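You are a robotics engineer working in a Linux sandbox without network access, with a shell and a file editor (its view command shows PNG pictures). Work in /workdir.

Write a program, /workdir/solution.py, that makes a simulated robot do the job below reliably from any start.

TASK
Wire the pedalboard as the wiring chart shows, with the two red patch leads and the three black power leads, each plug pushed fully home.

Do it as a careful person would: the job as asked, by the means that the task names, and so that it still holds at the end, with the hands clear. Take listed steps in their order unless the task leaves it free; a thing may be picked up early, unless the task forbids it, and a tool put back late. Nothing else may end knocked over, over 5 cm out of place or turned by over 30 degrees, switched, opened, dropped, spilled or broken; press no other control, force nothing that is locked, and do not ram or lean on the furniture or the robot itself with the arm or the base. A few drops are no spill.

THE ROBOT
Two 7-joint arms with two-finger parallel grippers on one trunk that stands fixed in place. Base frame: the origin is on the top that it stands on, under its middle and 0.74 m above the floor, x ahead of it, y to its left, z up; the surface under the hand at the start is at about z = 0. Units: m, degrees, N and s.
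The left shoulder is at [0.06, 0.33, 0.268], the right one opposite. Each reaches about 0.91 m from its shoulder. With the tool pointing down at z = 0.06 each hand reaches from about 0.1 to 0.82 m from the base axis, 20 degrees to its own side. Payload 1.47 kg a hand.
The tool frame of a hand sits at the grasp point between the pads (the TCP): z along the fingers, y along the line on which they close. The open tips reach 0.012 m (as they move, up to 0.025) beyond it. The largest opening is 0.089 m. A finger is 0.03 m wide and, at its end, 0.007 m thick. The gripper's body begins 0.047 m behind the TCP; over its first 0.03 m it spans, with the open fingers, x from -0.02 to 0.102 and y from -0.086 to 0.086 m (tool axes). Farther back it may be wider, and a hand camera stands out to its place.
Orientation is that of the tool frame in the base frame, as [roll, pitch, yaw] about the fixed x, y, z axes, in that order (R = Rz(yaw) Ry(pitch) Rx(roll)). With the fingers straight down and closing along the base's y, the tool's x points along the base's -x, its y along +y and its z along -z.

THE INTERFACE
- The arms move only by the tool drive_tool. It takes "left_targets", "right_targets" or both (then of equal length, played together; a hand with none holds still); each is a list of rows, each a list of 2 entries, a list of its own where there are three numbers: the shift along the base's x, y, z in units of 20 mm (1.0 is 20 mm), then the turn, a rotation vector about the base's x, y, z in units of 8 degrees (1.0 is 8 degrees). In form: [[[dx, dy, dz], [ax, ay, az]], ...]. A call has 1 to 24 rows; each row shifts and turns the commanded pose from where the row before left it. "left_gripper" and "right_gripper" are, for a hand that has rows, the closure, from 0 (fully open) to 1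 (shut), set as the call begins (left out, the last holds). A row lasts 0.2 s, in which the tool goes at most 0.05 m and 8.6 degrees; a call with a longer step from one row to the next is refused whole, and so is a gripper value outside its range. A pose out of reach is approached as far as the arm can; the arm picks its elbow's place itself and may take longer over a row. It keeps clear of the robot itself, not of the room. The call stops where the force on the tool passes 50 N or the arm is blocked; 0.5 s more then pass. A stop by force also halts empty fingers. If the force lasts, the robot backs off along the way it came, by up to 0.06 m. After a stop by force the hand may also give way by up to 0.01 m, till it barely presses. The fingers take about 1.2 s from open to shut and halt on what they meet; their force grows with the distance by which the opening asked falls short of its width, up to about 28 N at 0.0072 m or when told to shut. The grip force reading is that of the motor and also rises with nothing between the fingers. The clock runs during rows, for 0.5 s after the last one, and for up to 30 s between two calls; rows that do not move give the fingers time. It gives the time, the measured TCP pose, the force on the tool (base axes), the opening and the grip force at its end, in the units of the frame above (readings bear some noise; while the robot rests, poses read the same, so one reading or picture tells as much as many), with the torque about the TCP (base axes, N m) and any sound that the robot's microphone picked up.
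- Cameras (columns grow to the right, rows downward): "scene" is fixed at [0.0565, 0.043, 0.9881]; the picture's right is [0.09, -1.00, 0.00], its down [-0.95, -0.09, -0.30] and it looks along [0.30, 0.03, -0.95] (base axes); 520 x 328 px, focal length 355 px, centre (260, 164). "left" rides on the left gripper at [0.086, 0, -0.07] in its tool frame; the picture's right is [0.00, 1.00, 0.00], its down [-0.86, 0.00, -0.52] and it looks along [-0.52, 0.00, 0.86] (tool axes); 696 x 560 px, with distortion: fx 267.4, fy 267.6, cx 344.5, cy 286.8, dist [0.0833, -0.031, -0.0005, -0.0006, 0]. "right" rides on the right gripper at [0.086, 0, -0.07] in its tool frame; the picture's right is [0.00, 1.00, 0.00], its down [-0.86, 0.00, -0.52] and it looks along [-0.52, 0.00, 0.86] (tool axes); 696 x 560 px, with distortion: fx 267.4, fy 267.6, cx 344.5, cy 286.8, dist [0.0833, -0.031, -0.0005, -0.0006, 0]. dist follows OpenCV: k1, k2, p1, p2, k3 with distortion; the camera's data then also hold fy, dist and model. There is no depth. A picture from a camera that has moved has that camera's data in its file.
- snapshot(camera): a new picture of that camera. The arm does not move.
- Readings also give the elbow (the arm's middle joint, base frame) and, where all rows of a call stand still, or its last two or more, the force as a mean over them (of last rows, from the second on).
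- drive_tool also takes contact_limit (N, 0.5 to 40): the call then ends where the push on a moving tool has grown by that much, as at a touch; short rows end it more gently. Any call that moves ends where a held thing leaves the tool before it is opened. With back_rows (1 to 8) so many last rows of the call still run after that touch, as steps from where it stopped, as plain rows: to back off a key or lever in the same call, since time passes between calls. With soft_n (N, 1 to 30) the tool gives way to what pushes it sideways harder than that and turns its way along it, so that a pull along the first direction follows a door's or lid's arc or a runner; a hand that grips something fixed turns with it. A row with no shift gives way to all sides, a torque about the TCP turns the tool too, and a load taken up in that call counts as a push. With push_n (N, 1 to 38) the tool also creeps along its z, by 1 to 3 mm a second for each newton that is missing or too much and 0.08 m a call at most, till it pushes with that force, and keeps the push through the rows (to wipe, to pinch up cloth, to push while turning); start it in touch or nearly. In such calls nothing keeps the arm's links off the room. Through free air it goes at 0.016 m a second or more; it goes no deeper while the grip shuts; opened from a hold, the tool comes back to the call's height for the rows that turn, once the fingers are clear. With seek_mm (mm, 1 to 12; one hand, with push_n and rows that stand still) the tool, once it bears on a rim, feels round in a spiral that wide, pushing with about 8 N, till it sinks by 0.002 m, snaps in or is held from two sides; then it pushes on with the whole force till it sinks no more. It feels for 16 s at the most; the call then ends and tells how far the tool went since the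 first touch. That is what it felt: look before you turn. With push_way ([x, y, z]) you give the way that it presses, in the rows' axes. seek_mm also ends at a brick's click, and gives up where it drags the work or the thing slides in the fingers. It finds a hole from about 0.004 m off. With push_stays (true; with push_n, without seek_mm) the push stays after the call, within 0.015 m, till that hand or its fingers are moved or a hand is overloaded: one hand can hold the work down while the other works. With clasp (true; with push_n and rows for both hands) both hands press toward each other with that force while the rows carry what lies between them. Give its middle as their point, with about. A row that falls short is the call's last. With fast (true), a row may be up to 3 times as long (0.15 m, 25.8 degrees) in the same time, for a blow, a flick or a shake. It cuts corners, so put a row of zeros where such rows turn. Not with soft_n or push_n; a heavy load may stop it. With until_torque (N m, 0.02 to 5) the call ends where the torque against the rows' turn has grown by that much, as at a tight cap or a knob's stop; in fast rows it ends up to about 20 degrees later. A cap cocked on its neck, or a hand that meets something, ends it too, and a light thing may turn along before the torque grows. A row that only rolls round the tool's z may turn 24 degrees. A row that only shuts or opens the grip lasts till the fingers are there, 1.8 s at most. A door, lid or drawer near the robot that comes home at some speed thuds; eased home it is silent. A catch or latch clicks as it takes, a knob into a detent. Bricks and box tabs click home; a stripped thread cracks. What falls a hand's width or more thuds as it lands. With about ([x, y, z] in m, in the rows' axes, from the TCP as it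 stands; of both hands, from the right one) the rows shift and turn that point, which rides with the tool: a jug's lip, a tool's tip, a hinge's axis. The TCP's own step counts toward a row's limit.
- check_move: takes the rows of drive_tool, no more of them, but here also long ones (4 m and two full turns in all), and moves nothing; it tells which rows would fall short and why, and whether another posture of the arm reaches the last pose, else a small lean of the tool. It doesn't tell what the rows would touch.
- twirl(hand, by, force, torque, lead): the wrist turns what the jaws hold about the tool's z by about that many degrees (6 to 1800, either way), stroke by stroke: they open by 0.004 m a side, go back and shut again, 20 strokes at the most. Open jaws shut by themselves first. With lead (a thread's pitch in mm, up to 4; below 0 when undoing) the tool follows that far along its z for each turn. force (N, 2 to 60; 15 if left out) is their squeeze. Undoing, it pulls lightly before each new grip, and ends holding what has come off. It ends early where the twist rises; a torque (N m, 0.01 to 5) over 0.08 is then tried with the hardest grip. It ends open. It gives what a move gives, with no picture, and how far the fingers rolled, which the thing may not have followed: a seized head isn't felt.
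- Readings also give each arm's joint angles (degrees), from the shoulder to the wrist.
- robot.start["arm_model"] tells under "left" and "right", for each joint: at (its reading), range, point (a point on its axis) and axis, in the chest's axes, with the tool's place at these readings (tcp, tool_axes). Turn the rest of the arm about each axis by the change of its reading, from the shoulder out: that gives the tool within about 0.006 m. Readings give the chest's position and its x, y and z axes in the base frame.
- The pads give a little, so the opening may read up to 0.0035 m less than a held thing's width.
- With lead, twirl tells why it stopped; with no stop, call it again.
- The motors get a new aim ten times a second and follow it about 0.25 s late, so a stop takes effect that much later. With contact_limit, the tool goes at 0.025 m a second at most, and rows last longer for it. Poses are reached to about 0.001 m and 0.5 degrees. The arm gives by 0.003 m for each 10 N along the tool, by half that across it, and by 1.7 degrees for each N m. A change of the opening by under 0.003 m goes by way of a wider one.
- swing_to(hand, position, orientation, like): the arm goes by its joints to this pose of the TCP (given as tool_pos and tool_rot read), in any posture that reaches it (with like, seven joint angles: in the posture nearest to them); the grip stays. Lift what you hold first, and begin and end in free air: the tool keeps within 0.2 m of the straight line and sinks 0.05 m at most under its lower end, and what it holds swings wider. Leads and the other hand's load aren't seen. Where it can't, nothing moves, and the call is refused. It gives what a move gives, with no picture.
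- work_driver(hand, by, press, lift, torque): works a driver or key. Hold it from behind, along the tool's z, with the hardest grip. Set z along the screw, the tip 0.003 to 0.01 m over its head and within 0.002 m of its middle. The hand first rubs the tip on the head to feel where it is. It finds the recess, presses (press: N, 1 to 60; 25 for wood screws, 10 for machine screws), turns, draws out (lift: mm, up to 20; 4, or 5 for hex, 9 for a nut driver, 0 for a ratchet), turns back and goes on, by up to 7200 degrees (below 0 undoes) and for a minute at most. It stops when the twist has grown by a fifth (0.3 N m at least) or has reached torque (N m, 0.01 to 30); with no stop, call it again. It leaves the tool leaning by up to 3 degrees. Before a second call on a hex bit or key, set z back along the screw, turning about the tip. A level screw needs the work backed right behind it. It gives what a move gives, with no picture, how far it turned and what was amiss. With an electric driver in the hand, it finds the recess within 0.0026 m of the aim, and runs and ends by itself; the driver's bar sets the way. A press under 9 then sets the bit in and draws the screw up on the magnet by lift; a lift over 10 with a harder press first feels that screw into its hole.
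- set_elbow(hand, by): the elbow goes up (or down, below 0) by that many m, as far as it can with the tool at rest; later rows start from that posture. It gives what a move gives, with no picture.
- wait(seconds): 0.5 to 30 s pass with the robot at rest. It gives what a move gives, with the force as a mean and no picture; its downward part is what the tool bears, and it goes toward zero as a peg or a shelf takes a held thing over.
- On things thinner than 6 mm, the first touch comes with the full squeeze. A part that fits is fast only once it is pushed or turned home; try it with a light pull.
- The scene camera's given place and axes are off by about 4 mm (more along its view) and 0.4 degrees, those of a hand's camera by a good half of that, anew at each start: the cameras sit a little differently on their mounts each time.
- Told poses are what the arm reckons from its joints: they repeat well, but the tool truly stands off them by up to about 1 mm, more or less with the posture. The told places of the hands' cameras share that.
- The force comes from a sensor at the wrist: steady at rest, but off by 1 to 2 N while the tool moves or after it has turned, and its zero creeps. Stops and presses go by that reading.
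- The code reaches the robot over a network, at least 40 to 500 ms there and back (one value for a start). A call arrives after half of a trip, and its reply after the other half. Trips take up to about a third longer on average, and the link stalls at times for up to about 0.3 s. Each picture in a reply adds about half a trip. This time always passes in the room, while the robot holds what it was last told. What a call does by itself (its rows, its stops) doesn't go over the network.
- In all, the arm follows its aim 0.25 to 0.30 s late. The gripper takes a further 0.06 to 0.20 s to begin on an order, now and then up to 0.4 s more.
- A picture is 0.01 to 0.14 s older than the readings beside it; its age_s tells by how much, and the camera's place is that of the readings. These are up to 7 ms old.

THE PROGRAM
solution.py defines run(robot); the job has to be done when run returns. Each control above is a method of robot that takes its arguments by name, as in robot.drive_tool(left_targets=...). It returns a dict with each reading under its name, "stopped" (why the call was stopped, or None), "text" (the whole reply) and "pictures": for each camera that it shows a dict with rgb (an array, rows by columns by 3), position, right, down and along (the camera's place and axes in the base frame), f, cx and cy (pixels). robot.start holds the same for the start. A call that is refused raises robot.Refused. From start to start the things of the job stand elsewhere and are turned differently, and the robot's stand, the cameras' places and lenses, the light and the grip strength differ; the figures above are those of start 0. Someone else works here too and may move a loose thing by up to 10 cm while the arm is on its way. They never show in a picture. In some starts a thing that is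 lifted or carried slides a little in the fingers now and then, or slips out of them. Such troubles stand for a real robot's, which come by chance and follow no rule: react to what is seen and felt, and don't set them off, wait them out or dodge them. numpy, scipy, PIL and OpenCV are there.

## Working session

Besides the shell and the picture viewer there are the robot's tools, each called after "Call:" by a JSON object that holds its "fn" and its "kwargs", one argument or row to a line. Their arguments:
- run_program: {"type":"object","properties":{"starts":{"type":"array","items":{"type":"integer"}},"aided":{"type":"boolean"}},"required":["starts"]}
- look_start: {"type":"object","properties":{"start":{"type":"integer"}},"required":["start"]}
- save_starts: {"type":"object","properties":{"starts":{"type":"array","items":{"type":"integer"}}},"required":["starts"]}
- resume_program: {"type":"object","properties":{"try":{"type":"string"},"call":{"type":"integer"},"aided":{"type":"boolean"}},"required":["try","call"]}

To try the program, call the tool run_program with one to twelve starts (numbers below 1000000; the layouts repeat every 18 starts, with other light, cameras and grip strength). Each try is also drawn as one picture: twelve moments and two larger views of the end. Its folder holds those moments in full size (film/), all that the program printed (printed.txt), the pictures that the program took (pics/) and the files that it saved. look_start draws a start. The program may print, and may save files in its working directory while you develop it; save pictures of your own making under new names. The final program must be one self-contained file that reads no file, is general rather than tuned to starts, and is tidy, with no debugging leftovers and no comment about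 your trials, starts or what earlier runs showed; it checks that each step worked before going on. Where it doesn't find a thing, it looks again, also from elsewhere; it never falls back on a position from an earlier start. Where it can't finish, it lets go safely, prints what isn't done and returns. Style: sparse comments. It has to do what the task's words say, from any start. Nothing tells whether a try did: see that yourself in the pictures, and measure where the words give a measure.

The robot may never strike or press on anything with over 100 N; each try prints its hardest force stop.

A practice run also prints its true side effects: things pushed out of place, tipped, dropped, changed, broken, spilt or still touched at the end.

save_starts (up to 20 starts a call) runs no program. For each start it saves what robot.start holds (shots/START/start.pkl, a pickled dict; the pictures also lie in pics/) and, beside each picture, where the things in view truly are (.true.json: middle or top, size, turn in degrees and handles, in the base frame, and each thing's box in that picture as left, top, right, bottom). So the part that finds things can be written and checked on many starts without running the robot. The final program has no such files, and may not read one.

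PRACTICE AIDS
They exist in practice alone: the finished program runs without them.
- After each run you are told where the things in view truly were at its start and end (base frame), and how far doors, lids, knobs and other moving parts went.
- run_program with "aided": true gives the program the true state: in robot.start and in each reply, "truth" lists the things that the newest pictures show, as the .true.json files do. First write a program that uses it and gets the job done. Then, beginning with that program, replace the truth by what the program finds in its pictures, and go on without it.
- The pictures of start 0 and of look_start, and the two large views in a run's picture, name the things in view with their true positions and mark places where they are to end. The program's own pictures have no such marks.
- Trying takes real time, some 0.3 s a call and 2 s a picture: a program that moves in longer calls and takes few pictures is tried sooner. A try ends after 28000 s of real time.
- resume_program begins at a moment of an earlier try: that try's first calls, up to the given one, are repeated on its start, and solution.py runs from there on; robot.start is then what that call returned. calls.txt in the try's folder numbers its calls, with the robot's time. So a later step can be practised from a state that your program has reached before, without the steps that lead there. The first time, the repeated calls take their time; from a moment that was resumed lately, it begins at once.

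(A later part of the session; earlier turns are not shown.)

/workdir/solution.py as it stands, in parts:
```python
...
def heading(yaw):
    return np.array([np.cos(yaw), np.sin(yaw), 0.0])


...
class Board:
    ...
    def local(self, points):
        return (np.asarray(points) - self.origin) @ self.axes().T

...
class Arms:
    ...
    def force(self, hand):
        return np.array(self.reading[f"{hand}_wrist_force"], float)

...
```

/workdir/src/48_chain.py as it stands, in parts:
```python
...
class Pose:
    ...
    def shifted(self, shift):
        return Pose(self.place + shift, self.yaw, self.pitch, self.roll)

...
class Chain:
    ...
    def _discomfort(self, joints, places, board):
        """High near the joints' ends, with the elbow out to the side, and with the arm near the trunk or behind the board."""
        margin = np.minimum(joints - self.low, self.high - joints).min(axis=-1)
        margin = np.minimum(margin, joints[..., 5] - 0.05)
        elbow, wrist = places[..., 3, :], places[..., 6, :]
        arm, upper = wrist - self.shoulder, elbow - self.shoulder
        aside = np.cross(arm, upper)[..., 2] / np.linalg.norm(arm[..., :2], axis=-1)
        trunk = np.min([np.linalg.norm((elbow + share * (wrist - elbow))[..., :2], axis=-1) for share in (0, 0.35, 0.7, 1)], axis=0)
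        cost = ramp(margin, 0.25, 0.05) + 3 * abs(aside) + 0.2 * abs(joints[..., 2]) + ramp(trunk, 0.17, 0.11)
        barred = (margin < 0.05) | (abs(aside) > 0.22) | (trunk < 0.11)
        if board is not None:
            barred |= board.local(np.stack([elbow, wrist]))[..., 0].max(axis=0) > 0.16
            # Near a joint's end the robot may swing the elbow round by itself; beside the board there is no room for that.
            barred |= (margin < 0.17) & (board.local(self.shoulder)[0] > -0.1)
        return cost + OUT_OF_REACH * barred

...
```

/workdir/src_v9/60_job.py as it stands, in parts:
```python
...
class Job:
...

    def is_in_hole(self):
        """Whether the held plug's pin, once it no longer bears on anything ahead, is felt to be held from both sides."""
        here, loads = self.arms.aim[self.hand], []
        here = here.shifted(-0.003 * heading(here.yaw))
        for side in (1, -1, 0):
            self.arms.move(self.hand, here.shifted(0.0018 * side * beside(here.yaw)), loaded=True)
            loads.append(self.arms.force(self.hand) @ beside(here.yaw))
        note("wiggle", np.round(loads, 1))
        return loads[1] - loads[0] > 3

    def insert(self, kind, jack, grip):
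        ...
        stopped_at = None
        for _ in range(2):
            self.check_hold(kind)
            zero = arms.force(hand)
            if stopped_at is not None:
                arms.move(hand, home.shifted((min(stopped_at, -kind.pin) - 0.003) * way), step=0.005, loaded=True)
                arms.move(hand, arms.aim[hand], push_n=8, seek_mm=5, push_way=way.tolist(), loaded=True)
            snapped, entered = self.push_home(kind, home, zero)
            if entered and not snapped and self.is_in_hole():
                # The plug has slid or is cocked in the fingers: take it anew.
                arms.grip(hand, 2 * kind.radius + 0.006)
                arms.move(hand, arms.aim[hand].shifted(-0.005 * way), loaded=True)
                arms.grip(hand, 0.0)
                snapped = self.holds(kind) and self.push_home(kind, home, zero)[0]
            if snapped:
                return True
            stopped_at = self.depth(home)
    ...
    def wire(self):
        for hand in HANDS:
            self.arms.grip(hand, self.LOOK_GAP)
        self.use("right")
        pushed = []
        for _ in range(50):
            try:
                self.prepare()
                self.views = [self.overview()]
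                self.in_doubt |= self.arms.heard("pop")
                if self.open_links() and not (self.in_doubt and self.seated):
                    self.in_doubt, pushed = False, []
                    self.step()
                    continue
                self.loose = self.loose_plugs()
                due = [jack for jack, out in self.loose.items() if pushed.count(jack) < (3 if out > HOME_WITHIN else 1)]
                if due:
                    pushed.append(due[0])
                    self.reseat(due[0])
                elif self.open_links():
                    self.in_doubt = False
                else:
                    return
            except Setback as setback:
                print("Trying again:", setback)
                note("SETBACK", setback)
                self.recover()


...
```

```bash
cd /workdir && grep -B5 "^wiggle" runs/02[78]_*/log.txt runs/035_*/log.txt | grep -v "^--" | sed 's/J\[[^]]*\]//' | cut -c1-190; cat dev/sab3.py; cat dev/sab2.py
```

```text
runs/027_start126/log.txt-   [64] 98.3s push_home r [411.2, -70.0, 54.6] [-179.8, -0.3, 173.7]  F[-2.2, 3.1, -6.9] g10.9 
runs/027_start126/log.txt-RESULT (False, np.True_)
runs/027_start126/log.txt-   [65] 99.4s is_in_hole r [411.2, -69.9, 54.6] [-179.8, -0.3, 173.5]  F[-2.6, 0.0, -7.6] g10.9 
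runs/027_start126/log.txt-   [66] 100.4s is_in_hole r [411.2, -70.1, 54.6] [180.0, -0.3, 173.8]  F[-0.3, 5.3, -10.1] g10.9 
runs/027_start126/log.txt-   [67] 101.5s is_in_hole r [411.2, -70.1, 54.6] [-180.0, -0.3, 173.6]  F[-2.6, 2.1, -8.3] g10.9 
runs/027_start126/log.txt:wiggle [-0.3  5.2  1.8]
runs/027_start126/log.txt-   [114] 190.6s push_home r [424.7, 75.9, 54.9] [-179.9, -0.3, 174.9]  F[-4.3, 4.4, -4.4] g10.9 
runs/027_start126/log.txt-RESULT (False, np.True_)
runs/027_start126/log.txt-   [115] 191.7s is_in_hole r [424.7, 76.0, 54.9] [-179.8, -0.3, 174.8]  F[-5.7, 0.5, -2.5] g10.9 
runs/027_start126/log.txt-   [116] 192.7s is_in_hole r [424.6, 75.8, 54.9] [180.0, -0.3, 175.0]  F[-2.6, 6.4, -5.6] g10.9 
runs/027_start126/log.txt-   [117] 193.8s is_in_hole r [424.7, 75.8, 54.9] [180.0, -0.3, 174.9]  F[-3.9, 4.8, -4.8] g10.9 
runs/027_start126/log.txt:wiggle [-0.   6.1  4.4]
runs/027_start126/log.txt-   [195] 336.0s push_home r [413.8, -121.7, 53.3] [-179.8, -0.2, 175.0]  F[-2.6, 1.6, -6.3] g14.1 
runs/027_start126/log.txt-RESULT (False, np.True_)
runs/027_start126/log.txt-   [196] 337.0s is_in_hole r [413.8, -121.6, 53.3] [-179.8, -0.1, 174.8]  F[-3.6, -3.4, -5.4] g14.1 
runs/027_start126/log.txt-   [197] 338.1s is_in_hole r [413.8, -121.8, 53.3] [179.9, -0.2, 175.0]  F[-0.7, 4.2, -8.7] g14.1 
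runs/027_start126/log.txt-   [198] 339.1s is_in_hole r [413.8, -121.8, 53.3] [179.9, -0.2, 174.9]  F[-4.3, 0.4, -4.3] g14.1 
runs/027_start126/log.txt:wiggle [-3.7  4.1  0. ]
runs/027_start126/log.txt-   [252] 432.9s push_home r [398.2, -0.3, 55.5] [179.9, -0.2, 171.0]  F[-5.0, 4.5, -3.0] g10.9 
runs/027_start126/log.txt-RESULT (False, np.True_)
runs/027_start126/log.txt-   [253] 434.0s is_in_hole r [398.2, -0.2, 55.5] [180.0, -0.3, 170.8]  F[-5.7, 0.6, -1.1] g10.9 
runs/027_start126/log.txt-   [254] 435.0s is_in_hole r [398.2, -0.4, 55.5] [179.8, -0.2, 171.1]  F[-3.8, 5.8, -3.9] g10.9 
runs/027_start126/log.txt-   [255] 436.1s is_in_hole r [398.2, -0.4, 55.5] [179.8, -0.2, 171.1]  F[-5.0, 4.4, -2.8] g10.9 
runs/027_start126/log.txt:wiggle [-0.3  5.1  3.5]
runs/027_start126/log.txt-   [266] 448.6s push_home r [398.5, -0.2, 58.4] [-179.9, -0.1, 170.9]  F[-5.6, 4.5, -3.1] g10.9 
runs/027_start126/log.txt-RESULT (False, np.False_)
runs/027_start126/log.txt-   [267] 449.7s is_in_hole r [398.5, -0.2, 58.4] [-179.9, -0.1, 170.8]  F[-5.1, 2.2, -2.5] g10.9 
runs/027_start126/log.txt-   [268] 450.7s is_in_hole r [398.5, -0.4, 58.4] [179.9, -0.1, 171.0]  F[-3.1, 7.7, -5.1] g10.9 
runs/027_start126/log.txt-   [269] 451.8s is_in_hole r [398.5, -0.4, 58.4] [179.9, -0.1, 170.9]  F[-6.0, 4.3, -3.2] g10.9 
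runs/027_start126/log.txt:wiggle [1.3 7.1 3.3]
runs/027_start126/log.txt-   [668] 1547.8s push_home r [390.9, -31.7, 53.6] [-179.7, -0.5, 169.3]  F[-6.7, 2.4, -1.3] g10.9 
runs/027_start126/log.txt-RESULT (False, np.False_)
runs/027_start126/log.txt-   [669] 1548.8s is_in_hole r [390.9, -31.7, 53.8] [-179.5, -0.5, 169.1]  F[-6.6, -0.7, -0.6] g10.9 
runs/027_start126/log.txt-   [670] 1549.9s is_in_hole r [390.9, -32.6, 54.4] [-179.9, -0.3, 169.4]  F[-6.1, 3.3, -0.7] g10.9 
runs/027_start126/log.txt-   [671] 1550.9s is_in_hole r [390.9, -32.5, 54.4] [-179.6, -0.3, 169.1]  F[-6.5, 0.4, 0.9] g10.9 
runs/027_start126/log.txt:wiggle [-1.9  2.1 -0.8]
runs/027_start126/log.txt-   [682] 1572.6s push_home r [395.8, -31.4, 57.7] [179.8, -1.3, 169.9]  F[-4.4, 5.1, -5.4] g10.9 
runs/027_start126/log.txt-RESULT (False, np.False_)
runs/027_start126/log.txt-   [683] 1573.6s is_in_hole r [395.8, -31.3, 57.7] [-179.9, -1.3, 169.7]  F[-6.3, 1.7, -2.8] g10.9 
runs/027_start126/log.txt-   [684] 1574.7s is_in_hole r [395.7, -31.6, 57.8] [179.7, -1.3, 170.0]  F[-4.6, 6.4, -5.5] g10.9 
runs/027_start126/log.txt-   [685] 1575.7s is_in_hole r [395.7, -31.5, 57.7] [179.7, -1.3, 169.9]  F[-4.0, 4.8, -5.2] g10.9 
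runs/027_start126/log.txt:wiggle [0.5 5.5 4. ]
runs/027_start126/log.txt-   [754] 1714.1s push_home r [394.6, -33.5, 57.7] [-179.8, -0.6, 170.7]  F[-4.2, 5.2, -6.1] g10.9 
runs/027_start126/log.txt-RESULT (False, np.True_)
runs/027_start126/log.txt-   [755] 1715.1s is_in_hole r [394.6, -33.3, 57.6] [-179.6, -0.5, 170.4]  F[-4.5, 1.8, -4.3] g10.9 
runs/027_start126/log.txt-   [756] 1716.2s is_in_hole r [394.5, -33.6, 57.6] [-179.9, -0.5, 170.8]  F[-2.6, 6.6, -6.8] g10.9 
runs/027_start126/log.txt-   [757] 1717.2s is_in_hole r [394.5, -33.6, 57.7] [-179.9, -0.5, 170.8]  F[-3.7, 5.5, -5.8] g10.9 
runs/027_start126/log.txt:wiggle [1.  6.1 4.8]
runs/027_start135/log.txt-   [167] 294.1s push_home l [407.9, -1.4, 54.1] [180.0, -0.3, 178.3]  F[-3.7, -4.0, -5.3] g10.8 stops so far: 1, the hardest at 50 N
runs/027_start135/log.txt-RESULT (False, np.True_)
runs/027_start135/log.txt-   [168] 295.0s is_in_hole l [407.9, -1.3, 54.1] [-179.8, -0.2, 178.1]  F[-2.2, -7.1, -6.9] g10.8 stops so far: 1, the hardest at 50 N
runs/027_start135/log.txt-   [169] 296.0s is_in_hole l [407.9, -1.5, 54.2] [-180.0, -0.3, 178.5]  F[-2.5, -1.0, -4.6] g10.8 stops so far: 1, the hardest at 50 N
runs/027_start135/log.txt-   [170] 296.9s is_in_hole l [407.9, -1.4, 54.2] [-179.9, -0.3, 178.3]  F[-1.8, -4.2, -6.1] g10.8 stops so far: 1, the hardest at 50 N
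runs/027_start135/log.txt:wiggle [-7.2 -1.1 -4.2]
runs/027_start135/log.txt-   [235] 408.9s push_home r [375.4, -148.8, 53.3] [179.8, 0.1, 178.7]  F[0.1, 0.2, -0.5] g13.5 stops so far: 1, the hardest at 50 N
runs/027_start135/log.txt-RESULT (False, np.False_)
runs/027_start135/log.txt-   [236] 409.8s is_in_hole r [374.9, -147.9, 53.2] [180.0, 0.2, 178.4]  F[0.4, -3.1, 0.6] g13.5 stops so far: 1, the hardest at 50 N
runs/027_start135/log.txt-   [237] 410.8s is_in_hole r [374.8, -149.2, 53.2] [179.8, 0.2, 178.8]  F[-0.1, 1.6, -0.2] g13.5 stops so far: 1, the hardest at 50 N
runs/027_start135/log.txt-   [238] 411.7s is_in_hole r [374.8, -149.1, 53.2] [179.8, 0.2, 178.7]  F[0.0, 1.0, -0.1] g13.5 stops so far: 1, the hardest at 50 N
runs/027_start135/log.txt:wiggle [-3.1  1.6  1. ]
runs/027_start135/log.txt-   [292] 493.1s push_home l [414.2, 143.4, 53.2] [-179.9, -0.6, 179.6]  F[-0.2, -2.6, -7.3] g13.5 stops so far: 1, the hardest at 50 N
runs/027_start135/log.txt-RESULT (False, np.True_)
runs/027_start135/log.txt-   [293] 494.0s is_in_hole l [414.2, 143.5, 53.2] [-179.8, -0.5, 179.5]  F[-1.1, -3.7, -9.0] g13.5 stops so far: 1, the hardest at 50 N
runs/027_start135/log.txt-   [294] 494.9s is_in_hole l [414.2, 143.2, 53.3] [180.0, -0.6, 179.9]  F[-2.0, 1.8, -7.5] g13.5 stops so far: 1, the hardest at 50 N
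runs/027_start135/log.txt-   [295] 495.9s is_in_hole l [414.2, 143.3, 53.3] [-179.9, -0.6, 179.8]  F[-1.8, -0.3, -8.7] g13.5 stops so far: 1, the hardest at 50 N
runs/027_start135/log.txt:wiggle [-3.7  1.8 -0.3]
runs/027_start135/log.txt-   [385] 635.2s push_home r [421.6, 193.5, 53.2] [179.7, -0.4, -180.0]  F[-2.6, 8.8, -5.8] g13.5 stops so far: 1, the hardest at 50 N
runs/027_start135/log.txt-RESULT (False, np.True_)
runs/027_start135/log.txt-   [386] 636.1s is_in_hole r [421.6, 193.6, 53.2] [179.8, -0.4, 179.9]  F[-4.2, 3.9, -3.9] g13.5 stops so far: 1, the hardest at 50 N
runs/027_start135/log.txt-   [387] 637.1s is_in_hole r [421.6, 193.3, 53.3] [179.5, -0.3, -179.9]  F[-2.0, 10.3, -6.8] g13.5 stops so far: 1, the hardest at 50 N
runs/027_start135/log.txt-   [388] 638.0s is_in_hole r [421.6, 193.3, 53.3] [179.5, -0.3, -179.9]  F[-2.9, 8.2, -5.9] g13.5 stops so far: 1, the hardest at 50 N
runs/027_start135/log.txt:wiggle [ 3.9 10.3  8.2]
runs/027_start135/log.txt-   [392] 644.4s push_home r [420.6, 193.2, 53.6] [179.6, 0.4, 179.8]  F[1.3, 5.4, -0.1] g14.0 stops so far: 1, the hardest at 50 N
runs/027_start135/log.txt-RESULT (False, np.False_)
runs/027_start135/log.txt-   [393] 645.3s is_in_hole r [420.6, 193.4, 53.6] [179.7, 0.3, 179.8]  F[0.4, 3.5, 0.0] g14.0 stops so far: 1, the hardest at 50 N
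runs/027_start135/log.txt-   [394] 646.3s is_in_hole r [420.6, 193.1, 53.7] [179.4, 0.3, 179.9]  F[2.9, 9.7, 0.2] g14.0 stops so far: 1, the hardest at 50 N
runs/027_start135/log.txt-   [395] 647.2s is_in_hole r [420.6, 193.2, 53.6] [179.6, 0.3, 179.9]  F[1.2, 5.9, -0.3] g14.0 stops so far: 1, the hardest at 50 N
runs/027_start135/log.txt:wiggle [3.5 9.7 5.9]
runs/027_start135/log.txt-   [519] 852.4s push_home r [407.3, -4.3, 56.3] [-180.0, -0.3, -179.1]  F[-1.1, 2.8, -4.6] g10.8 stops so far: 1, the hardest at 50 N
runs/027_start135/log.txt-RESULT (False, np.False_)
runs/027_start135/log.txt-   [520] 853.3s is_in_hole r [407.3, -4.2, 56.3] [-179.8, -0.3, -179.4]  F[-2.9, 0.2, -3.0] g10.8 stops so far: 1, the hardest at 50 N
runs/027_start135/log.txt-   [521] 854.3s is_in_hole r [407.3, -4.5, 56.3] [179.9, -0.3, -179.0]  F[-1.1, 4.7, -5.1] g10.8 stops so far: 1, the hardest at 50 N
runs/027_start135/log.txt-   [522] 855.2s is_in_hole r [407.3, -4.4, 56.3] [-179.9, -0.3, -179.2]  F[-2.1, 1.8, -3.6] g10.8 stops so far: 1, the hardest at 50 N
runs/027_start135/log.txt:wiggle [0.2 4.7 1.8]
runs/028_start126/log.txt-   [62] 99.6s push_home r [408.2, -69.9, 58.4] [179.8, -0.1, 173.6]  F[-3.5, 0.4, -0.3] g10.9 
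runs/028_start126/log.txt-RESULT (False, np.True_)
runs/028_start126/log.txt-   [63] 100.6s is_in_hole r [407.0, -67.8, 59.9] [179.7, 0.2, 173.5]  F[0.0, 0.0, -0.3] g10.9 
runs/028_start126/log.txt-   [64] 101.7s is_in_hole r [406.3, -71.3, 59.2] [179.8, 0.1, 173.5]  F[0.0, 0.2, -0.2] g10.9 
runs/028_start126/log.txt-   [65] 102.7s is_in_hole r [406.0, -68.7, 59.4] [179.8, 0.2, 173.6]  F[0.2, 0.0, -0.3] g10.9 
runs/028_start126/log.txt:wiggle [0.  0.2 0. ]
runs/028_start126/log.txt-   [101] 178.5s push_home l [424.5, 77.9, 55.2] [179.9, -0.1, 173.9]  F[-3.0, -0.8, -3.9] g10.9 
runs/028_start126/log.txt-RESULT (False, np.False_)
runs/028_start126/log.txt-   [102] 179.6s is_in_hole l [424.0, 81.0, 58.2] [-179.9, 0.2, 174.1]  F[-0.4, -0.1, 0.4] g10.9 
runs/028_start126/log.txt-   [103] 180.6s is_in_hole l [423.6, 76.9, 58.4] [-180.0, 0.1, 174.0]  F[-0.5, 0.5, 0.3] g10.9 
runs/028_start126/log.txt-   [104] 181.7s is_in_hole l [423.3, 78.6, 58.1] [-180.0, 0.2, 174.1]  F[-0.2, 0.2, 0.4] g10.9 
runs/028_start126/log.txt:wiggle [-0.1  0.4  0.2]
runs/028_start126/log.txt-   [148] 265.9s push_home r [415.6, -120.6, 53.6] [-179.7, -0.4, 174.2]  F[-2.6, -1.0, -4.6] g14.1 
runs/028_start126/log.txt-RESULT (False, np.True_)
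runs/028_start126/log.txt-   [149] 267.0s is_in_hole r [415.5, -120.5, 53.5] [-179.7, -0.3, 173.9]  F[1.2, -5.1, -6.5] g14.1 
runs/028_start126/log.txt-   [150] 268.0s is_in_hole r [415.5, -120.7, 53.6] [-179.9, -0.3, 174.1]  F[3.0, 0.0, -8.3] g14.1 
runs/028_start126/log.txt-   [151] 269.1s is_in_hole r [415.5, -120.6, 53.7] [-179.8, -0.3, 173.9]  F[3.6, -1.8, -8.1] g14.1 
runs/028_start126/log.txt:wiggle [-4.9  0.3 -1.4]
runs/028_start126/log.txt-   [160] 279.9s push_home r [411.0, -120.0, 56.7] [-179.7, -0.6, 174.1]  F[-2.0, 0.9, -5.3] g14.1 
runs/028_start126/log.txt-RESULT (False, np.False_)
runs/028_start126/log.txt-   [161] 280.9s is_in_hole r [410.9, -119.9, 56.7] [-179.7, -0.3, 173.9]  F[2.4, -1.5, -7.6] g14.1 
runs/028_start126/log.txt-   [162] 282.0s is_in_hole r [410.7, -120.3, 57.1] [-180.0, -0.2, 174.2]  F[3.4, 3.4, -9.1] g14.1 
runs/028_start126/log.txt-   [163] 283.0s is_in_hole r [410.7, -120.1, 57.2] [-179.8, -0.1, 174.0]  F[3.0, -0.2, -6.6] g14.1 
runs/028_start126/log.txt:wiggle [-1.2  3.7  0.1]
runs/028_start126/log.txt-   [345] 596.3s push_home r [414.0, -187.8, 53.3] [179.9, -0.1, 175.1]  F[-0.9, -2.3, -6.8] g14.1 
runs/028_start126/log.txt-RESULT (False, np.True_)
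runs/028_start126/log.txt-   [346] 597.4s is_in_hole r [413.7, -187.6, 53.4] [179.9, 0.0, 174.7]  F[4.1, -4.7, -8.8] g14.1 
runs/028_start126/log.txt-   [347] 598.4s is_in_hole r [413.0, -187.8, 53.9] [179.7, 0.1, 175.1]  F[4.7, 0.6, -10.0] g14.1 
runs/028_start126/log.txt-   [348] 599.5s is_in_hole r [413.0, -187.6, 53.9] [179.8, 0.1, 174.9]  F[3.0, -3.2, -7.0] g14.1 
runs/028_start126/log.txt:wiggle [-4.3  1.  -2.9]
runs/028_start126/log.txt-   [414] 708.0s push_home l [405.5, 105.5, 52.8] [-179.9, -0.1, 177.7]  F[-0.5, 0.0, 0.5] g14.1 
runs/028_start126/log.txt-RESULT (False, np.False_)
runs/028_start126/log.txt-   [415] 709.0s is_in_hole l [402.0, 107.5, 52.8] [-179.9, -0.1, 177.6]  F[-0.3, -0.1, 0.0] g14.1 
runs/028_start126/log.txt-   [416] 710.1s is_in_hole l [401.7, 104.0, 52.7] [-179.9, -0.1, 177.6]  F[0.2, -0.2, 0.0] g14.1 
runs/028_start126/log.txt-   [417] 711.1s is_in_hole l [401.7, 106.5, 52.4] [-179.9, -0.1, 177.7]  F[-0.1, 0.3, -0.1] g14.1 
runs/028_start126/log.txt:wiggle [-0.1 -0.2  0.3]
runs/028_start126/log.txt-   [466] 788.4s push_home r [430.5, -159.2, 54.7] [-179.9, -0.3, 177.3]  F[-3.0, -1.0, -5.0] g10.9 
runs/028_start126/log.txt-RESULT (False, np.True_)
runs/028_start126/log.txt-   [467] 789.4s is_in_hole r [430.4, -159.0, 54.7] [-180.0, -0.2, 176.9]  F[3.1, -3.4, -7.7] g10.9 
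runs/028_start126/log.txt-   [468] 790.5s is_in_hole r [429.6, -159.3, 55.2] [179.8, -0.2, 177.3]  F[2.9, 1.6, -9.0] g10.9 
runs/028_start126/log.txt-   [469] 791.5s is_in_hole r [429.6, -159.1, 55.2] [179.9, -0.2, 177.1]  F[2.3, -1.0, -7.9] g10.9 
runs/028_start126/log.txt:wiggle [-3.2  1.7 -0.9]
runs/028_start126/log.txt-   [537] 915.1s push_home l [435.5, -11.4, 56.3] [180.0, 0.0, 178.6]  F[-4.2, -0.8, -1.9] g10.9 
runs/028_start126/log.txt-RESULT (False, np.False_)
runs/028_start126/log.txt-   [538] 916.1s is_in_hole l [435.4, -9.0, 58.5] [180.0, 0.4, 178.7]  F[-1.3, -0.5, -0.5] g10.9 
runs/028_start126/log.txt-   [539] 917.1s is_in_hole l [435.3, -12.2, 58.7] [180.0, 0.4, 178.7]  F[0.3, 0.3, -0.3] g10.9 
runs/028_start126/log.txt-   [540] 918.2s is_in_hole l [434.9, -10.8, 58.3] [180.0, 0.4, 178.7]  F[0.5, 0.4, -0.2] g10.9 
runs/028_start126/log.txt:wiggle [-0.5  0.3  0.4]
runs/028_start20/log.txt-   [60] 80.8s push_home l [429.7, 53.3, 56.2] [179.9, 0.0, -178.8]  F[-4.3, -0.8, -1.3] g10.9 
runs/028_start20/log.txt-RESULT (False, np.False_)
runs/028_start20/log.txt-   [61] 81.6s is_in_hole l [429.1, 55.6, 57.7] [-180.0, 0.2, -178.5]  F[0.0, 0.2, 0.0] g10.9 
runs/028_start20/log.txt-   [62] 82.4s is_in_hole l [429.4, 51.6, 57.5] [-180.0, 0.2, -178.6]  F[-0.1, 0.5, -0.3] g10.9 
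runs/028_start20/log.txt-   [63] 83.2s is_in_hole l [428.5, 53.6, 57.6] [-180.0, 0.2, -178.6]  F[0.0, 0.3, -0.2] g10.9 
runs/028_start20/log.txt:wiggle [0.2 0.5 0.3]
runs/028_start20/log.txt-   [101] 152.5s push_home r [436.7, -96.9, 59.2] [179.8, -0.3, -178.5]  F[-3.2, -0.2, -0.9] g10.9 
runs/028_start20/log.txt-RESULT (False, np.True_)
runs/028_start20/log.txt-   [102] 153.3s is_in_hole r [435.1, -95.4, 59.9] [179.8, -0.2, -178.6]  F[-0.1, 0.1, -0.9] g10.9 
runs/028_start20/log.txt-   [103] 154.1s is_in_hole r [435.5, -98.7, 59.9] [179.7, -0.2, -178.6]  F[-0.3, -0.1, -0.6] g10.9 
runs/028_start20/log.txt-   [104] 154.9s is_in_hole r [435.3, -96.4, 59.7] [179.8, -0.2, -178.6]  F[-0.1, 0.2, -0.6] g10.9 
runs/028_start20/log.txt:wiggle [ 0.1 -0.1  0.2]
runs/028_start20/log.txt-   [143] 221.9s push_home l [435.4, 168.2, 54.8] [-179.9, -0.1, -178.2]  F[-2.0, 0.0, -6.6] g10.9 
runs/028_start20/log.txt-RESULT (False, np.True_)
runs/028_start20/log.txt-   [144] 222.7s is_in_hole l [433.6, 168.6, 55.5] [-179.7, 0.0, -178.2]  F[-0.6, -0.3, -2.9] g10.9 
runs/028_start20/log.txt-   [145] 223.6s is_in_hole l [433.8, 165.9, 58.2] [-179.8, 0.3, -178.1]  F[0.3, 0.3, -0.2] g10.9 
runs/028_start20/log.txt-   [146] 224.4s is_in_hole l [434.0, 167.9, 57.8] [-179.8, 0.2, -178.1]  F[0.0, 0.3, -0.2] g10.9 
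runs/028_start20/log.txt:wiggle [-0.3  0.3  0.3]
runs/028_start20/log.txt-   [191] 298.2s push_home l [445.7, 137.7, 54.3] [179.8, -0.3, -179.5]  F[-1.7, -0.9, -5.3] g13.6 
runs/028_start20/log.txt-RESULT (False, np.True_)
runs/028_start20/log.txt-   [192] 299.0s is_in_hole l [445.6, 138.0, 54.4] [-179.8, -0.2, -179.4]  F[5.0, -4.3, -9.7] g13.6 
runs/028_start20/log.txt-   [193] 299.7s is_in_hole l [445.6, 137.7, 54.6] [179.9, -0.2, -179.1]  F[4.0, 2.4, -7.6] g14.1 
runs/028_start20/log.txt-   [194] 300.5s is_in_hole l [445.6, 137.8, 54.6] [180.0, -0.1, -179.2]  F[4.7, -0.8, -8.7] g14.1 
runs/028_start20/log.txt:wiggle [-4.4  2.3 -0.9]
runs/028_start20/log.txt-   [437] 660.0s push_home l [446.0, 88.8, 53.8] [-179.9, -0.4, 179.5]  F[-0.2, -2.8, -6.6] g14.1 
runs/028_start20/log.txt-RESULT (False, np.True_)
runs/028_start20/log.txt-   [438] 660.8s is_in_hole l [445.8, 89.1, 54.1] [-179.7, -0.1, 179.4]  F[5.9, -6.0, -10.3] g14.1 
runs/028_start20/log.txt-   [439] 661.5s is_in_hole l [445.8, 88.7, 54.1] [-179.9, -0.1, 179.9]  F[4.7, -0.4, -7.2] g14.1 
runs/028_start20/log.txt-   [440] 662.3s is_in_hole l [445.8, 88.8, 54.2] [-179.8, -0.1, 179.8]  F[4.3, -1.9, -7.6] g14.1 
runs/028_start20/log.txt:wiggle [-6.  -0.4 -1.9]
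runs/028_start20/log.txt-   [535] 814.1s push_home l [445.1, -57.7, 56.1] [-180.0, -0.7, 179.3]  F[-6.3, -1.4, -1.8] g10.9 
runs/028_start20/log.txt-RESULT (False, np.False_)
runs/028_start20/log.txt-   [536] 814.9s is_in_hole l [445.0, -54.4, 58.2] [-179.9, -0.4, 179.5]  F[-2.8, -0.7, -0.8] g10.9 
runs/028_start20/log.txt-   [537] 815.7s is_in_hole l [445.1, -57.9, 58.2] [180.0, -0.4, 179.5]  F[-3.3, 0.9, -0.6] g10.9 
runs/028_start20/log.txt-   [538] 816.4s is_in_hole l [445.1, -57.4, 58.2] [-179.9, -0.4, 179.4]  F[-3.1, -0.9, -0.2] g10.9 
runs/028_start20/log.txt:wiggle [-0.7  0.9 -0.9]
runs/028_start27/log.txt-   [137] 245.3s push_home l [409.0, -1.7, 54.5] [179.9, -0.1, 178.3]  F[-3.0, -4.6, -5.3] g10.8 
runs/028_start27/log.txt-RESULT (False, np.False_)
runs/028_start27/log.txt-   [138] 246.3s is_in_hole l [408.4, 1.8, 57.9] [179.8, 0.3, 178.6]  F[-0.6, -0.9, 0.1] g10.8 
runs/028_start27/log.txt-   [139] 247.2s is_in_hole l [408.1, -1.9, 57.1] [179.8, 0.2, 178.5]  F[0.0, -0.8, -0.4] g10.8 
runs/028_start27/log.txt-   [140] 248.1s is_in_hole l [408.0, -0.4, 57.1] [179.8, 0.2, 178.6]  F[0.2, -0.4, -0.2] g10.8 
runs/028_start27/log.txt:wiggle [-0.9 -0.8 -0.4]
runs/028_start27/log.txt-   [184] 332.7s push_home r [417.4, -86.3, 53.6] [179.8, -0.3, 179.0]  F[-2.0, 0.9, -7.4] g13.6 
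runs/028_start27/log.txt-RESULT (False, np.True_)
runs/028_start27/log.txt-   [185] 333.6s is_in_hole r [417.4, -86.2, 53.7] [179.8, -0.2, 178.6]  F[3.0, -2.8, -9.0] g13.6 
runs/028_start27/log.txt-   [186] 334.4s is_in_hole r [417.3, -86.5, 54.0] [179.5, 0.0, 178.8]  F[3.9, 2.5, -11.0] g13.6 
runs/028_start27/log.txt-   [187] 335.3s is_in_hole r [417.3, -86.4, 54.2] [179.7, -0.1, 178.7]  F[3.1, -0.7, -10.0] g13.6 
runs/028_start27/log.txt:wiggle [-2.7  2.6 -0.6]
runs/028_start27/log.txt-   [391] 636.7s push_home r [427.0, -151.1, 53.5] [-179.7, -0.2, 178.5]  F[-2.4, 1.1, -6.9] g13.6 
runs/028_start27/log.txt-RESULT (False, np.True_)
runs/028_start27/log.txt-   [392] 637.6s is_in_hole r [426.9, -150.9, 53.5] [-179.7, -0.1, 178.1]  F[3.8, -3.6, -9.2] g13.6 
runs/028_start27/log.txt-   [393] 638.5s is_in_hole r [426.9, -151.2, 53.7] [-179.9, -0.1, 178.4]  F[5.1, 2.4, -11.0] g13.6 
runs/028_start27/log.txt-   [394] 639.3s is_in_hole r [426.6, -151.1, 53.9] [-179.9, -0.1, 178.3]  F[4.4, 0.1, -9.9] g13.6 
runs/028_start27/log.txt:wiggle [-3.5  2.6  0.3]
runs/028_start27/log.txt-   [507] 833.1s push_home r [410.4, -114.9, 56.4] [179.7, -0.1, 179.2]  F[-2.7, -0.1, -1.1] g10.8 
runs/028_start27/log.txt-RESULT (False, np.False_)
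runs/028_start27/log.txt-   [508] 834.0s is_in_hole r [409.4, -112.5, 57.7] [179.6, 0.3, 179.2]  F[0.0, -0.2, 0.3] g10.8 
runs/028_start27/log.txt-   [509] 834.9s is_in_hole r [409.4, -116.8, 57.6] [179.6, 0.3, 179.2]  F[0.0, -0.3, 0.0] g10.8 
runs/028_start27/log.txt-   [510] 835.8s is_in_hole r [408.9, -114.9, 57.5] [179.6, 0.3, 179.2]  F[-0.3, 0.2, 0.0] g10.8 
runs/028_start27/log.txt:wiggle [-0.2 -0.3  0.2]
runs/028_start34/log.txt-   [147] 284.2s push_home l [407.5, 138.1, 53.4] [179.9, -0.1, -178.6]  F[-2.0, 0.5, -4.2] g13.6 
runs/028_start34/log.txt-RESULT (False, np.True_)
runs/028_start34/log.txt-   [148] 285.3s is_in_hole l [407.4, 138.3, 54.2] [-179.8, 0.1, -178.5]  F[4.6, -2.0, -8.8] g13.6 
runs/028_start34/log.txt-   [149] 286.5s is_in_hole l [407.4, 138.0, 54.4] [179.9, 0.0, -178.1]  F[3.2, 3.4, -6.3] g13.6 
runs/028_start34/log.txt-   [150] 287.7s is_in_hole l [407.4, 138.0, 54.4] [-180.0, 0.1, -178.2]  F[4.2, 0.0, -7.9] g13.6 
runs/028_start34/log.txt:wiggle [-2.1  3.3 -0.1]
runs/028_start34/log.txt-   [258] 476.6s push_home r [411.1, -24.0, 55.1] [179.8, -0.3, -179.1]  F[-1.1, 4.0, -5.6] g10.9 
runs/028_start34/log.txt-RESULT (False, np.False_)
runs/028_start34/log.txt-   [259] 477.9s is_in_hole r [409.8, -23.7, 55.3] [-179.9, -0.3, -179.4]  F[0.6, -0.3, -6.9] g10.9 
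runs/028_start34/log.txt-   [260] 479.0s is_in_hole r [409.7, -26.2, 57.8] [179.9, 0.0, -179.3]  F[0.0, 0.4, 0.0] g10.9 
runs/028_start34/log.txt-   [261] 480.2s is_in_hole r [409.3, -24.3, 57.9] [179.9, 0.0, -179.3]  F[0.1, 0.0, 0.0] g10.9 
runs/028_start34/log.txt:wiggle [-0.3  0.4 -0. ]
runs/028_start34/log.txt-   [323] 609.9s push_home l [395.1, 171.7, 53.8] [180.0, -0.3, -179.6]  F[-0.9, -2.0, -1.1] g10.9 
runs/028_start34/log.txt-RESULT (False, np.False_)
runs/028_start34/log.txt-   [324] 611.1s is_in_hole l [392.4, 172.9, 53.7] [179.9, -0.2, -179.5]  F[-0.3, 0.8, -0.4] g10.9 
runs/028_start34/log.txt-   [325] 612.3s is_in_hole l [391.7, 170.6, 54.5] [179.9, -0.2, -179.4]  F[0.1, 0.1, -0.2] g10.9 
runs/028_start34/log.txt-   [326] 613.5s is_in_hole l [391.7, 171.7, 54.3] [179.9, -0.2, -179.4]  F[0.3, 0.0, -0.1] g10.9 
runs/028_start34/log.txt:wiggle [ 0.8  0.1 -0. ]
runs/028_start34/log.txt-   [373] 699.0s push_home r [421.7, -205.7, 53.9] [-179.7, -0.4, -179.1]  F[-2.4, -0.7, -6.9] g13.6 
runs/028_start34/log.txt-RESULT (False, np.True_)
runs/028_start34/log.txt-   [374] 700.2s is_in_hole r [421.6, -205.5, 54.1] [-179.7, -0.2, -179.5]  F[3.8, -3.9, -10.6] g13.6 
runs/028_start34/log.txt-   [375] 701.3s is_in_hole r [421.2, -205.9, 54.4] [-180.0, -0.2, -179.1]  F[4.4, 3.0, -12.5] g13.6 
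runs/028_start34/log.txt-   [376] 702.5s is_in_hole r [421.2, -205.7, 54.5] [-179.9, -0.2, -179.2]  F[2.8, -1.0, -9.4] g13.9 
runs/028_start34/log.txt:wiggle [-4.   2.9 -1. ]
runs/028_start34/log.txt-   [483] 907.2s push_home l [411.6, -57.5, 54.5] [-179.8, -0.2, -179.5]  F[-4.7, -2.9, -2.6] g10.9 
runs/028_start34/log.txt-RESULT (False, np.False_)
runs/028_start34/log.txt-   [484] 908.3s is_in_hole l [411.4, -57.0, 54.7] [-179.4, -0.2, -179.5]  F[2.4, -7.7, -6.4] g10.9 
runs/028_start34/log.txt-   [485] 909.5s is_in_hole l [411.2, -57.4, 54.6] [-179.8, -0.3, -179.3]  F[-0.7, -2.3, -4.6] g10.9 
runs/028_start34/log.txt-   [486] 910.7s is_in_hole l [411.2, -57.3, 54.7] [-179.7, -0.2, -179.4]  F[-0.2, -4.0, -5.3] g10.9 
runs/028_start34/log.txt:wiggle [-7.7 -2.3 -4. ]
runs/035_start1056/log.txt-push [11.9 -0.   2.5] [-14.1   1.2   1.2]
runs/035_start1056/log.txt-   [159] 280.0s push_home r [469.4, 185.6, 58.1] [180.0, -0.4, 135.9]  F[-4.6, 7.7, 1.1] g10.7 
runs/035_start1056/log.txt-   [160] 280.8s is_in_hole r [470.4, 186.9, 56.5] [-179.9, -0.3, 135.7]  F[-4.0, 3.0, 1.3] g10.7 
runs/035_start1056/log.txt-   [161] 281.7s is_in_hole r [468.5, 184.9, 56.9] [-179.9, -0.3, 135.8]  F[-2.0, 6.3, -0.9] g10.7 
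runs/035_start1056/log.txt-   [162] 282.6s is_in_hole r [468.7, 185.1, 56.7] [-179.8, -0.3, 135.7]  F[-5.1, 3.0, 1.5] g10.7 
runs/035_start1056/log.txt:wiggle [-0.6  3.1 -1.4]
runs/035_start1056/log.txt-push [14.2 -2.1  1.9] [-14.7  -2.6  -0.1]
runs/035_start1056/log.txt-   [473] 840.9s push_home r [301.6, -16.3, 57.3] [180.0, 0.0, 132.5]  F[-2.5, 1.6, -0.4] g10.7 
runs/035_start1056/log.txt-   [474] 841.8s is_in_hole r [301.6, -16.1, 57.3] [-179.7, 0.3, 132.1]  F[-1.2, -4.4, 1.9] g10.7 
runs/035_start1056/log.txt-   [475] 842.6s is_in_hole r [301.4, -16.3, 57.4] [179.8, 0.1, 132.3]  F[2.8, 0.2, -1.3] g10.7 
runs/035_start1056/log.txt-   [476] 843.5s is_in_hole r [301.4, -16.2, 57.4] [179.9, 0.2, 132.3]  F[1.8, -1.4, -0.2] g10.7 
runs/035_start1056/log.txt:wiggle [-3.9  2.2  0.4]


_cd,_hp,_ph,_pl=Job.come_down,Job.home_pose,Job.push_home,Job.plug
_PLAN=[(0.013,0,0),(0,0,0.003),(0.013,0,0),(0,0.003,0),(0.012,0,0),(0,0,-0.003),(0.007,0,0),(-0.008,0,0.0035),(0.014,0,0),(-0.008,0.0035,0)]
_now=[(0,0,0)]; _done=set()
def _plug(self,lead,jack):
    _now[0]=(0,0,0) if jack in _done else _PLAN[len(self.seated)]
    note('SAB',lead.kind.name,_now[0])
    try: _pl(self,lead,jack)
    except OutOfReach: raise
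    except Setback: _done.add(jack); raise
    finally: _now[0]=(0,0,0)
    _done.add(jack)
def _come_down(self,grip): return _cd(self,replace(grip,poses=[p.shifted(_now[0][0]*heading(p.yaw)) for p in grip.poses]))
def _home(self,*a):
    p=_hp(self,*a); return p.shifted(_now[0][1]*beside(p.yaw)+_now[0][2]*UP)
def _push(self,*a):
    r=_ph(self,*a); note('RESULT',r)
    if not r[0] and not r[1] and _sys._getframe(1).f_code.co_name=='insert': self.is_in_hole()
    return r
_rs=Job.reseat
def _reseat(self,jack):
    _now[0]=(0,0,0); return _rs(self,jack)
Job.come_down,Job.home_pose,Job.push_home,Job.plug,Job.reseat=_come_down,_home,_push,_plug,_reseat


_cd,_hp,_ph,_pl=Job.come_down,Job.home_pose,Job.push_home,Job.plug
_PLAN=[(0.007,0,0),(0,0,0.003),(0.007,0,0),(0,0.003,0),(0,0,-0.003),(0.005,0,0),(0,-0.0025,0.002),(0.008,0,0),(0,0,0.0035),(0,0.0035,0)]
_now=[(0,0,0)]; _done=set()
def _plug(self,lead,jack):
    _now[0]=(0,0,0) if jack in _done else _PLAN[len(self.seated)]
    note('SAB',lead.kind.name,_now[0])
    try: _pl(self,lead,jack)
    except OutOfReach: raise
    except Setback: _done.add(jack); raise
    finally: _now[0]=(0,0,0)
def _come_down(self,grip): return _cd(self,replace(grip,poses=[p.shifted(_now[0][0]*heading(p.yaw)) for p in grip.poses]))
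def _home(self,*a):
    p=_hp(self,*a); return p.shifted(_now[0][1]*beside(p.yaw)+_now[0][2]*UP)
def _push(self,*a):
    r=_ph(self,*a); note('RESULT',r)
    if not r[0] and not r[1]: self.is_in_hole()
    return r
Job.come_down,Job.home_pose,Job.push_home,Job.plug=_come_down,_home,_push,_plug
```

```bash
cd /workdir && python - <<'E'
def sub(p,old,new):
    s=open(p).read(); assert s.count(old)==1,(p,old); open(p,'w').write(s.replace(old,new))
sub('src/48_chain.py',"""            # Near a joint's end the robot may swing the elbow round by itself; beside the board there is no room for that.
            barred |= (margin < 0.17) & (board.local(self.shoulder)[0] > -0.1)
""","""            # The robot swings a tightly folded elbow round by itself; beside the board there is no room for that.
            barred |= (joints[..., 3] > self.high[3] - 0.17) & (board.local(self.shoulder)[0] > -0.1)
""")
sub('src/60_job.py','''    def is_in_hole(self):''','''    def is_in_hole(self, zero):''')
sub('src/60_job.py','''        here = here.shifted(-0.003 * heading(here.yaw))
''','''        push = (zero - self.arms.force(self.hand)) @ heading(here.yaw)
        here = here.shifted(-max(0.003, 0.0008 * push) * heading(here.yaw))
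''')
sub('src/60_job.py','self.is_in_hole():','self.is_in_hole(zero):')
sub('src/60_job.py','for _ in range(50):','for _ in range(60):')
sub('dev/sab3.py','self.is_in_hole()','self.is_in_hole(a[2])')
E
python dev/t_elbow.py 2>&1 | tail -2; sh dev/build.sh; cat dev/sab3.py >> solution.py; python -m py_compile solution.py; rm -rf __pycache__; diff -r src src_v9
```

```text
left -139 [ 67.  -2.  14. 129.   6.  61. 118.] 11.055718988854416
right -139 [ 92. -46. -20. 166.  -8.  52.  41.] 11.51157705916345
diff -r src/48_chain.py src_v9/48_chain.py
91,92d90
<             # The robot swings a tightly folded elbow round by itself; beside the board there is no room for that.
<             barred |= (joints[..., 3] > self.high[3] - 0.17) & (board.local(self.shoulder)[0] > -0.1)
diff -r src/60_job.py src_v9/60_job.py
380c380
<     def is_in_hole(self, zero):
---
>     def is_in_hole(self):
383,384c383
<         push = (zero - self.arms.force(self.hand)) @ heading(here.yaw)
<         here = here.shifted(-max(0.003, 0.0008 * push) * heading(here.yaw))
---
>         here = here.shifted(-0.003 * heading(here.yaw))
409c408
<             if entered and not snapped and self.is_in_hole(zero):
---
>             if entered and not snapped and self.is_in_hole():
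571c570
<         for _ in range(60):
---
>         for _ in range(50):
```

Call:
{"fn": "run_program", "kwargs": {
  "starts": [1056,27,34],
  "aided": true
}}

```text
start 1056: the program ran to its end; ended at 1216 s after 763 calls; force stops 0; side effects: none; picture: runs/036_start1056/film.png
truly, at the start (base frame, m): red patch lead middle [0.263, 0.08, 0.003]; patch plug middle [0.438, 0.247, 0.007], turned -38.0 degrees; patch plug middle [0.087, -0.086, 0.007], turned 126.0 degrees; red patch lead middle [0.29, 0.191, 0.003]; patch plug middle [0.461, 0.362, 0.007], turned -35.0 degrees; patch plug middle [0.117, 0.021, 0.007], turned 120.0 degrees; black power lead middle [0.327, 0.078, 0.002]; power plug middle [0.456, 0.213, 0.005], turned 136.0 degrees; power plug middle [0.198, -0.057, 0.005], turned -43.0 degrees; black power lead middle [0.325, 0.173, 0.002]; power plug middle [0.456, 0.307, 0.005], turned 135.0 degrees; power plug middle [0.196, 0.039, 0.005], turned -44.0 degrees; black power lead middle [0.238, 0.248, 0.002]; power plug middle [0.353, 0.395, 0.005], turned 142.0 degrees; power plug middle [0.125, 0.099, 0.005], turned -37.0 degrees; wiring chart middle [0.558, -0.097, 0.191], turned -133.0 degrees
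truly, at the end (base frame, m): red patch lead middle [0.271, 0.056, 0.015]; patch plug middle [0.448, 0.086, 0.034], turned -133.0 degrees; patch plug middle [0.244, -0.127, 0.034], turned -143.0 degrees; red patch lead middle [0.303, 0.089, 0.017]; patch plug middle [0.482, 0.122, 0.034], turned -99.0 degrees; patch plug middle [0.29, -0.079, 0.034], turned -138.0 degrees; black power lead middle [0.358, 0.119, 0.017]; power plug middle [0.497, 0.152, 0.034], turned -132.0 degrees; power plug middle [0.362, 0.011, 0.034], turned -136.0 degrees; black power lead middle [0.301, 0.085, 0.021]; power plug middle [0.417, 0.07, 0.034], turned 46.0 degrees; power plug middle [0.316, -0.037, 0.034], turned 40.0 degrees; black power lead middle [0.226, 0.011, 0.02]; power plug middle [0.339, -0.013, 0.034], turned -132.0 degrees; power plug middle [0.259, -0.096, 0.034], turned -133.0 degrees
Trying again: the right hand didn't get there: stopped in row 7 (right hand): the force on the tool changed by as much as was asked; the commanded pose now lies on the row's line, as far along as the tool got
Trying again: the plug didn't go into TUNER DC
Trying again: the plug didn't go into SUPPLY 12 V

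start 27: the program ran to its end; ended at 1118 s after 728 calls; force stops 0; side effects: none; picture: runs/036_start27/film.png
truly, at the start (base frame, m): red patch lead middle [0.361, -0.048, 0.003]; patch plug middle [0.336, 0.193, 0.007], turned -7.0 degrees; patch plug middle [0.385, -0.288, 0.007], turned -175.0 degrees; red patch lead middle [0.284, -0.018, 0.003]; patch plug middle [0.272, 0.224, 0.007], turned 18.0 degrees; patch plug middle [0.294, -0.26, 0.007], turned 160.0 degrees; black power lead middle [0.389, 0.052, 0.002]; power plug middle [0.391, 0.238, 0.005], turned 179.0 degrees; power plug middle [0.387, -0.135, 0.005], turned 0.0 degrees; black power lead middle [0.333, 0.086, 0.002]; power plug middle [0.36, 0.27, 0.005], turned 171.0 degrees; power plug middle [0.306, -0.099, 0.005], turned -8.0 degrees; black power lead middle [0.23, -0.08, 0.002]; power plug middle [0.219, 0.106, 0.005], turned -177.0 degrees; power plug middle [0.245, -0.266, 0.005], turned 4.0 degrees; wiring chart middle [0.661, 0.029, 0.191], turned -90.0 degrees
truly, at the end (base frame, m): red patch lead middle [0.341, 0.054, 0.016]; patch plug middle [0.454, 0.193, 0.034], turned -90.0 degrees; patch plug middle [0.45, -0.085, 0.034], turned -91.0 degrees; red patch lead middle [0.344, -0.001, 0.019]; patch plug middle [0.453, 0.144, 0.034], turned 76.0 degrees; patch plug middle [0.45, -0.151, 0.034], turned 92.0 degrees; black power lead middle [0.347, 0.041, 0.017]; power plug middle [0.443, 0.112, 0.034], turned -90.0 degrees; power plug middle [0.441, -0.036, 0.034], turned -94.0 degrees; black power lead middle [0.38, 0.123, 0.02]; power plug middle [0.444, 0.226, 0.034], turned -90.0 degrees; power plug middle [0.442, 0.03, 0.034], turned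 91.0 degrees; black power lead middle [0.342, -0.061, 0.021]; power plug middle [0.441, -0.003, 0.034], turned 89.0 degrees; power plug middle [0.44, -0.118, 0.035], turned -78.0 degrees
Trying again: a finger came down on something
Trying again: the plug didn't go into SUPPLY 12 V
Trying again: the plug didn't go into FUZZ IN
Trying again: the plug didn't go into TUNER DC
Trying again: the plug didn't go into SUPPLY 9 V
Trying again: a finger came down on something
Trying again: a finger came down on something

start 34: the program ran to its end; ended at 1004 s after 544 calls; force stops 0; side effects: none; picture: runs/036_start34/film.png
truly, at the start (base frame, m): red patch lead middle [0.335, -0.004, 0.003]; patch plug middle [0.334, 0.238, 0.007], turned 9.0 degrees; patch plug middle [0.335, -0.246, 0.007], turned 172.0 degrees; red patch lead middle [0.256, 0.056, 0.003]; patch plug middle [0.246, 0.296, 0.007], turned -2.0 degrees; patch plug middle [0.268, -0.185, 0.007], turned -179.0 degrees; black power lead middle [0.375, 0.001, 0.002]; power plug middle [0.38, 0.187, 0.005], turned 173.0 degrees; power plug middle [0.371, -0.186, 0.005], turned -1.0 degrees; black power lead middle [0.305, 0.028, 0.003]; power plug middle [0.366, 0.199, 0.006], turned 161.0 degrees; power plug middle [0.301, -0.157, 0.005], turned 5.0 degrees; black power lead middle [0.257, 0.125, 0.002]; power plug middle [0.292, 0.306, 0.005], turned 173.0 degrees; power plug middle [0.243, -0.055, 0.005], turned 14.0 degrees; pedalboard middle [0.48, 0.001, 0.039], turned -88.0 degrees
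truly, at the end (base frame, m): red patch lead middle [0.324, -0.011, 0.015]; patch plug middle [0.424, 0.135, 0.034], turned -84.0 degrees; patch plug middle [0.446, -0.142, 0.034], turned -86.0 degrees; red patch lead middle [0.332, -0.068, 0.019]; patch plug middle [0.428, 0.086, 0.034], turned -85.0 degrees; patch plug middle [0.451, -0.208, 0.034], turned -87.0 degrees; black power lead middle [0.332, -0.027, 0.017]; power plug middle [0.421, 0.052, 0.034], turned -81.0 degrees; power plug middle [0.432, -0.094, 0.034], turned -86.0 degrees; black power lead middle [0.331, 0.059, 0.019]; power plug middle [0.412, 0.167, 0.034], turned -85.0 degrees; power plug middle [0.427, -0.028, 0.034], turned -86.0 degrees; black power lead middle [0.336, -0.128, 0.02]; power plug middle [0.429, -0.061, 0.034], turned -91.0 degrees; power plug middle [0.438, -0.175, 0.034], turned -87.0 degrees
Trying again: a finger came down on something
Trying again: the plug didn't go into SUPPLY 9 V
Trying again: the plug didn't go into SUPPLY 12 V
```

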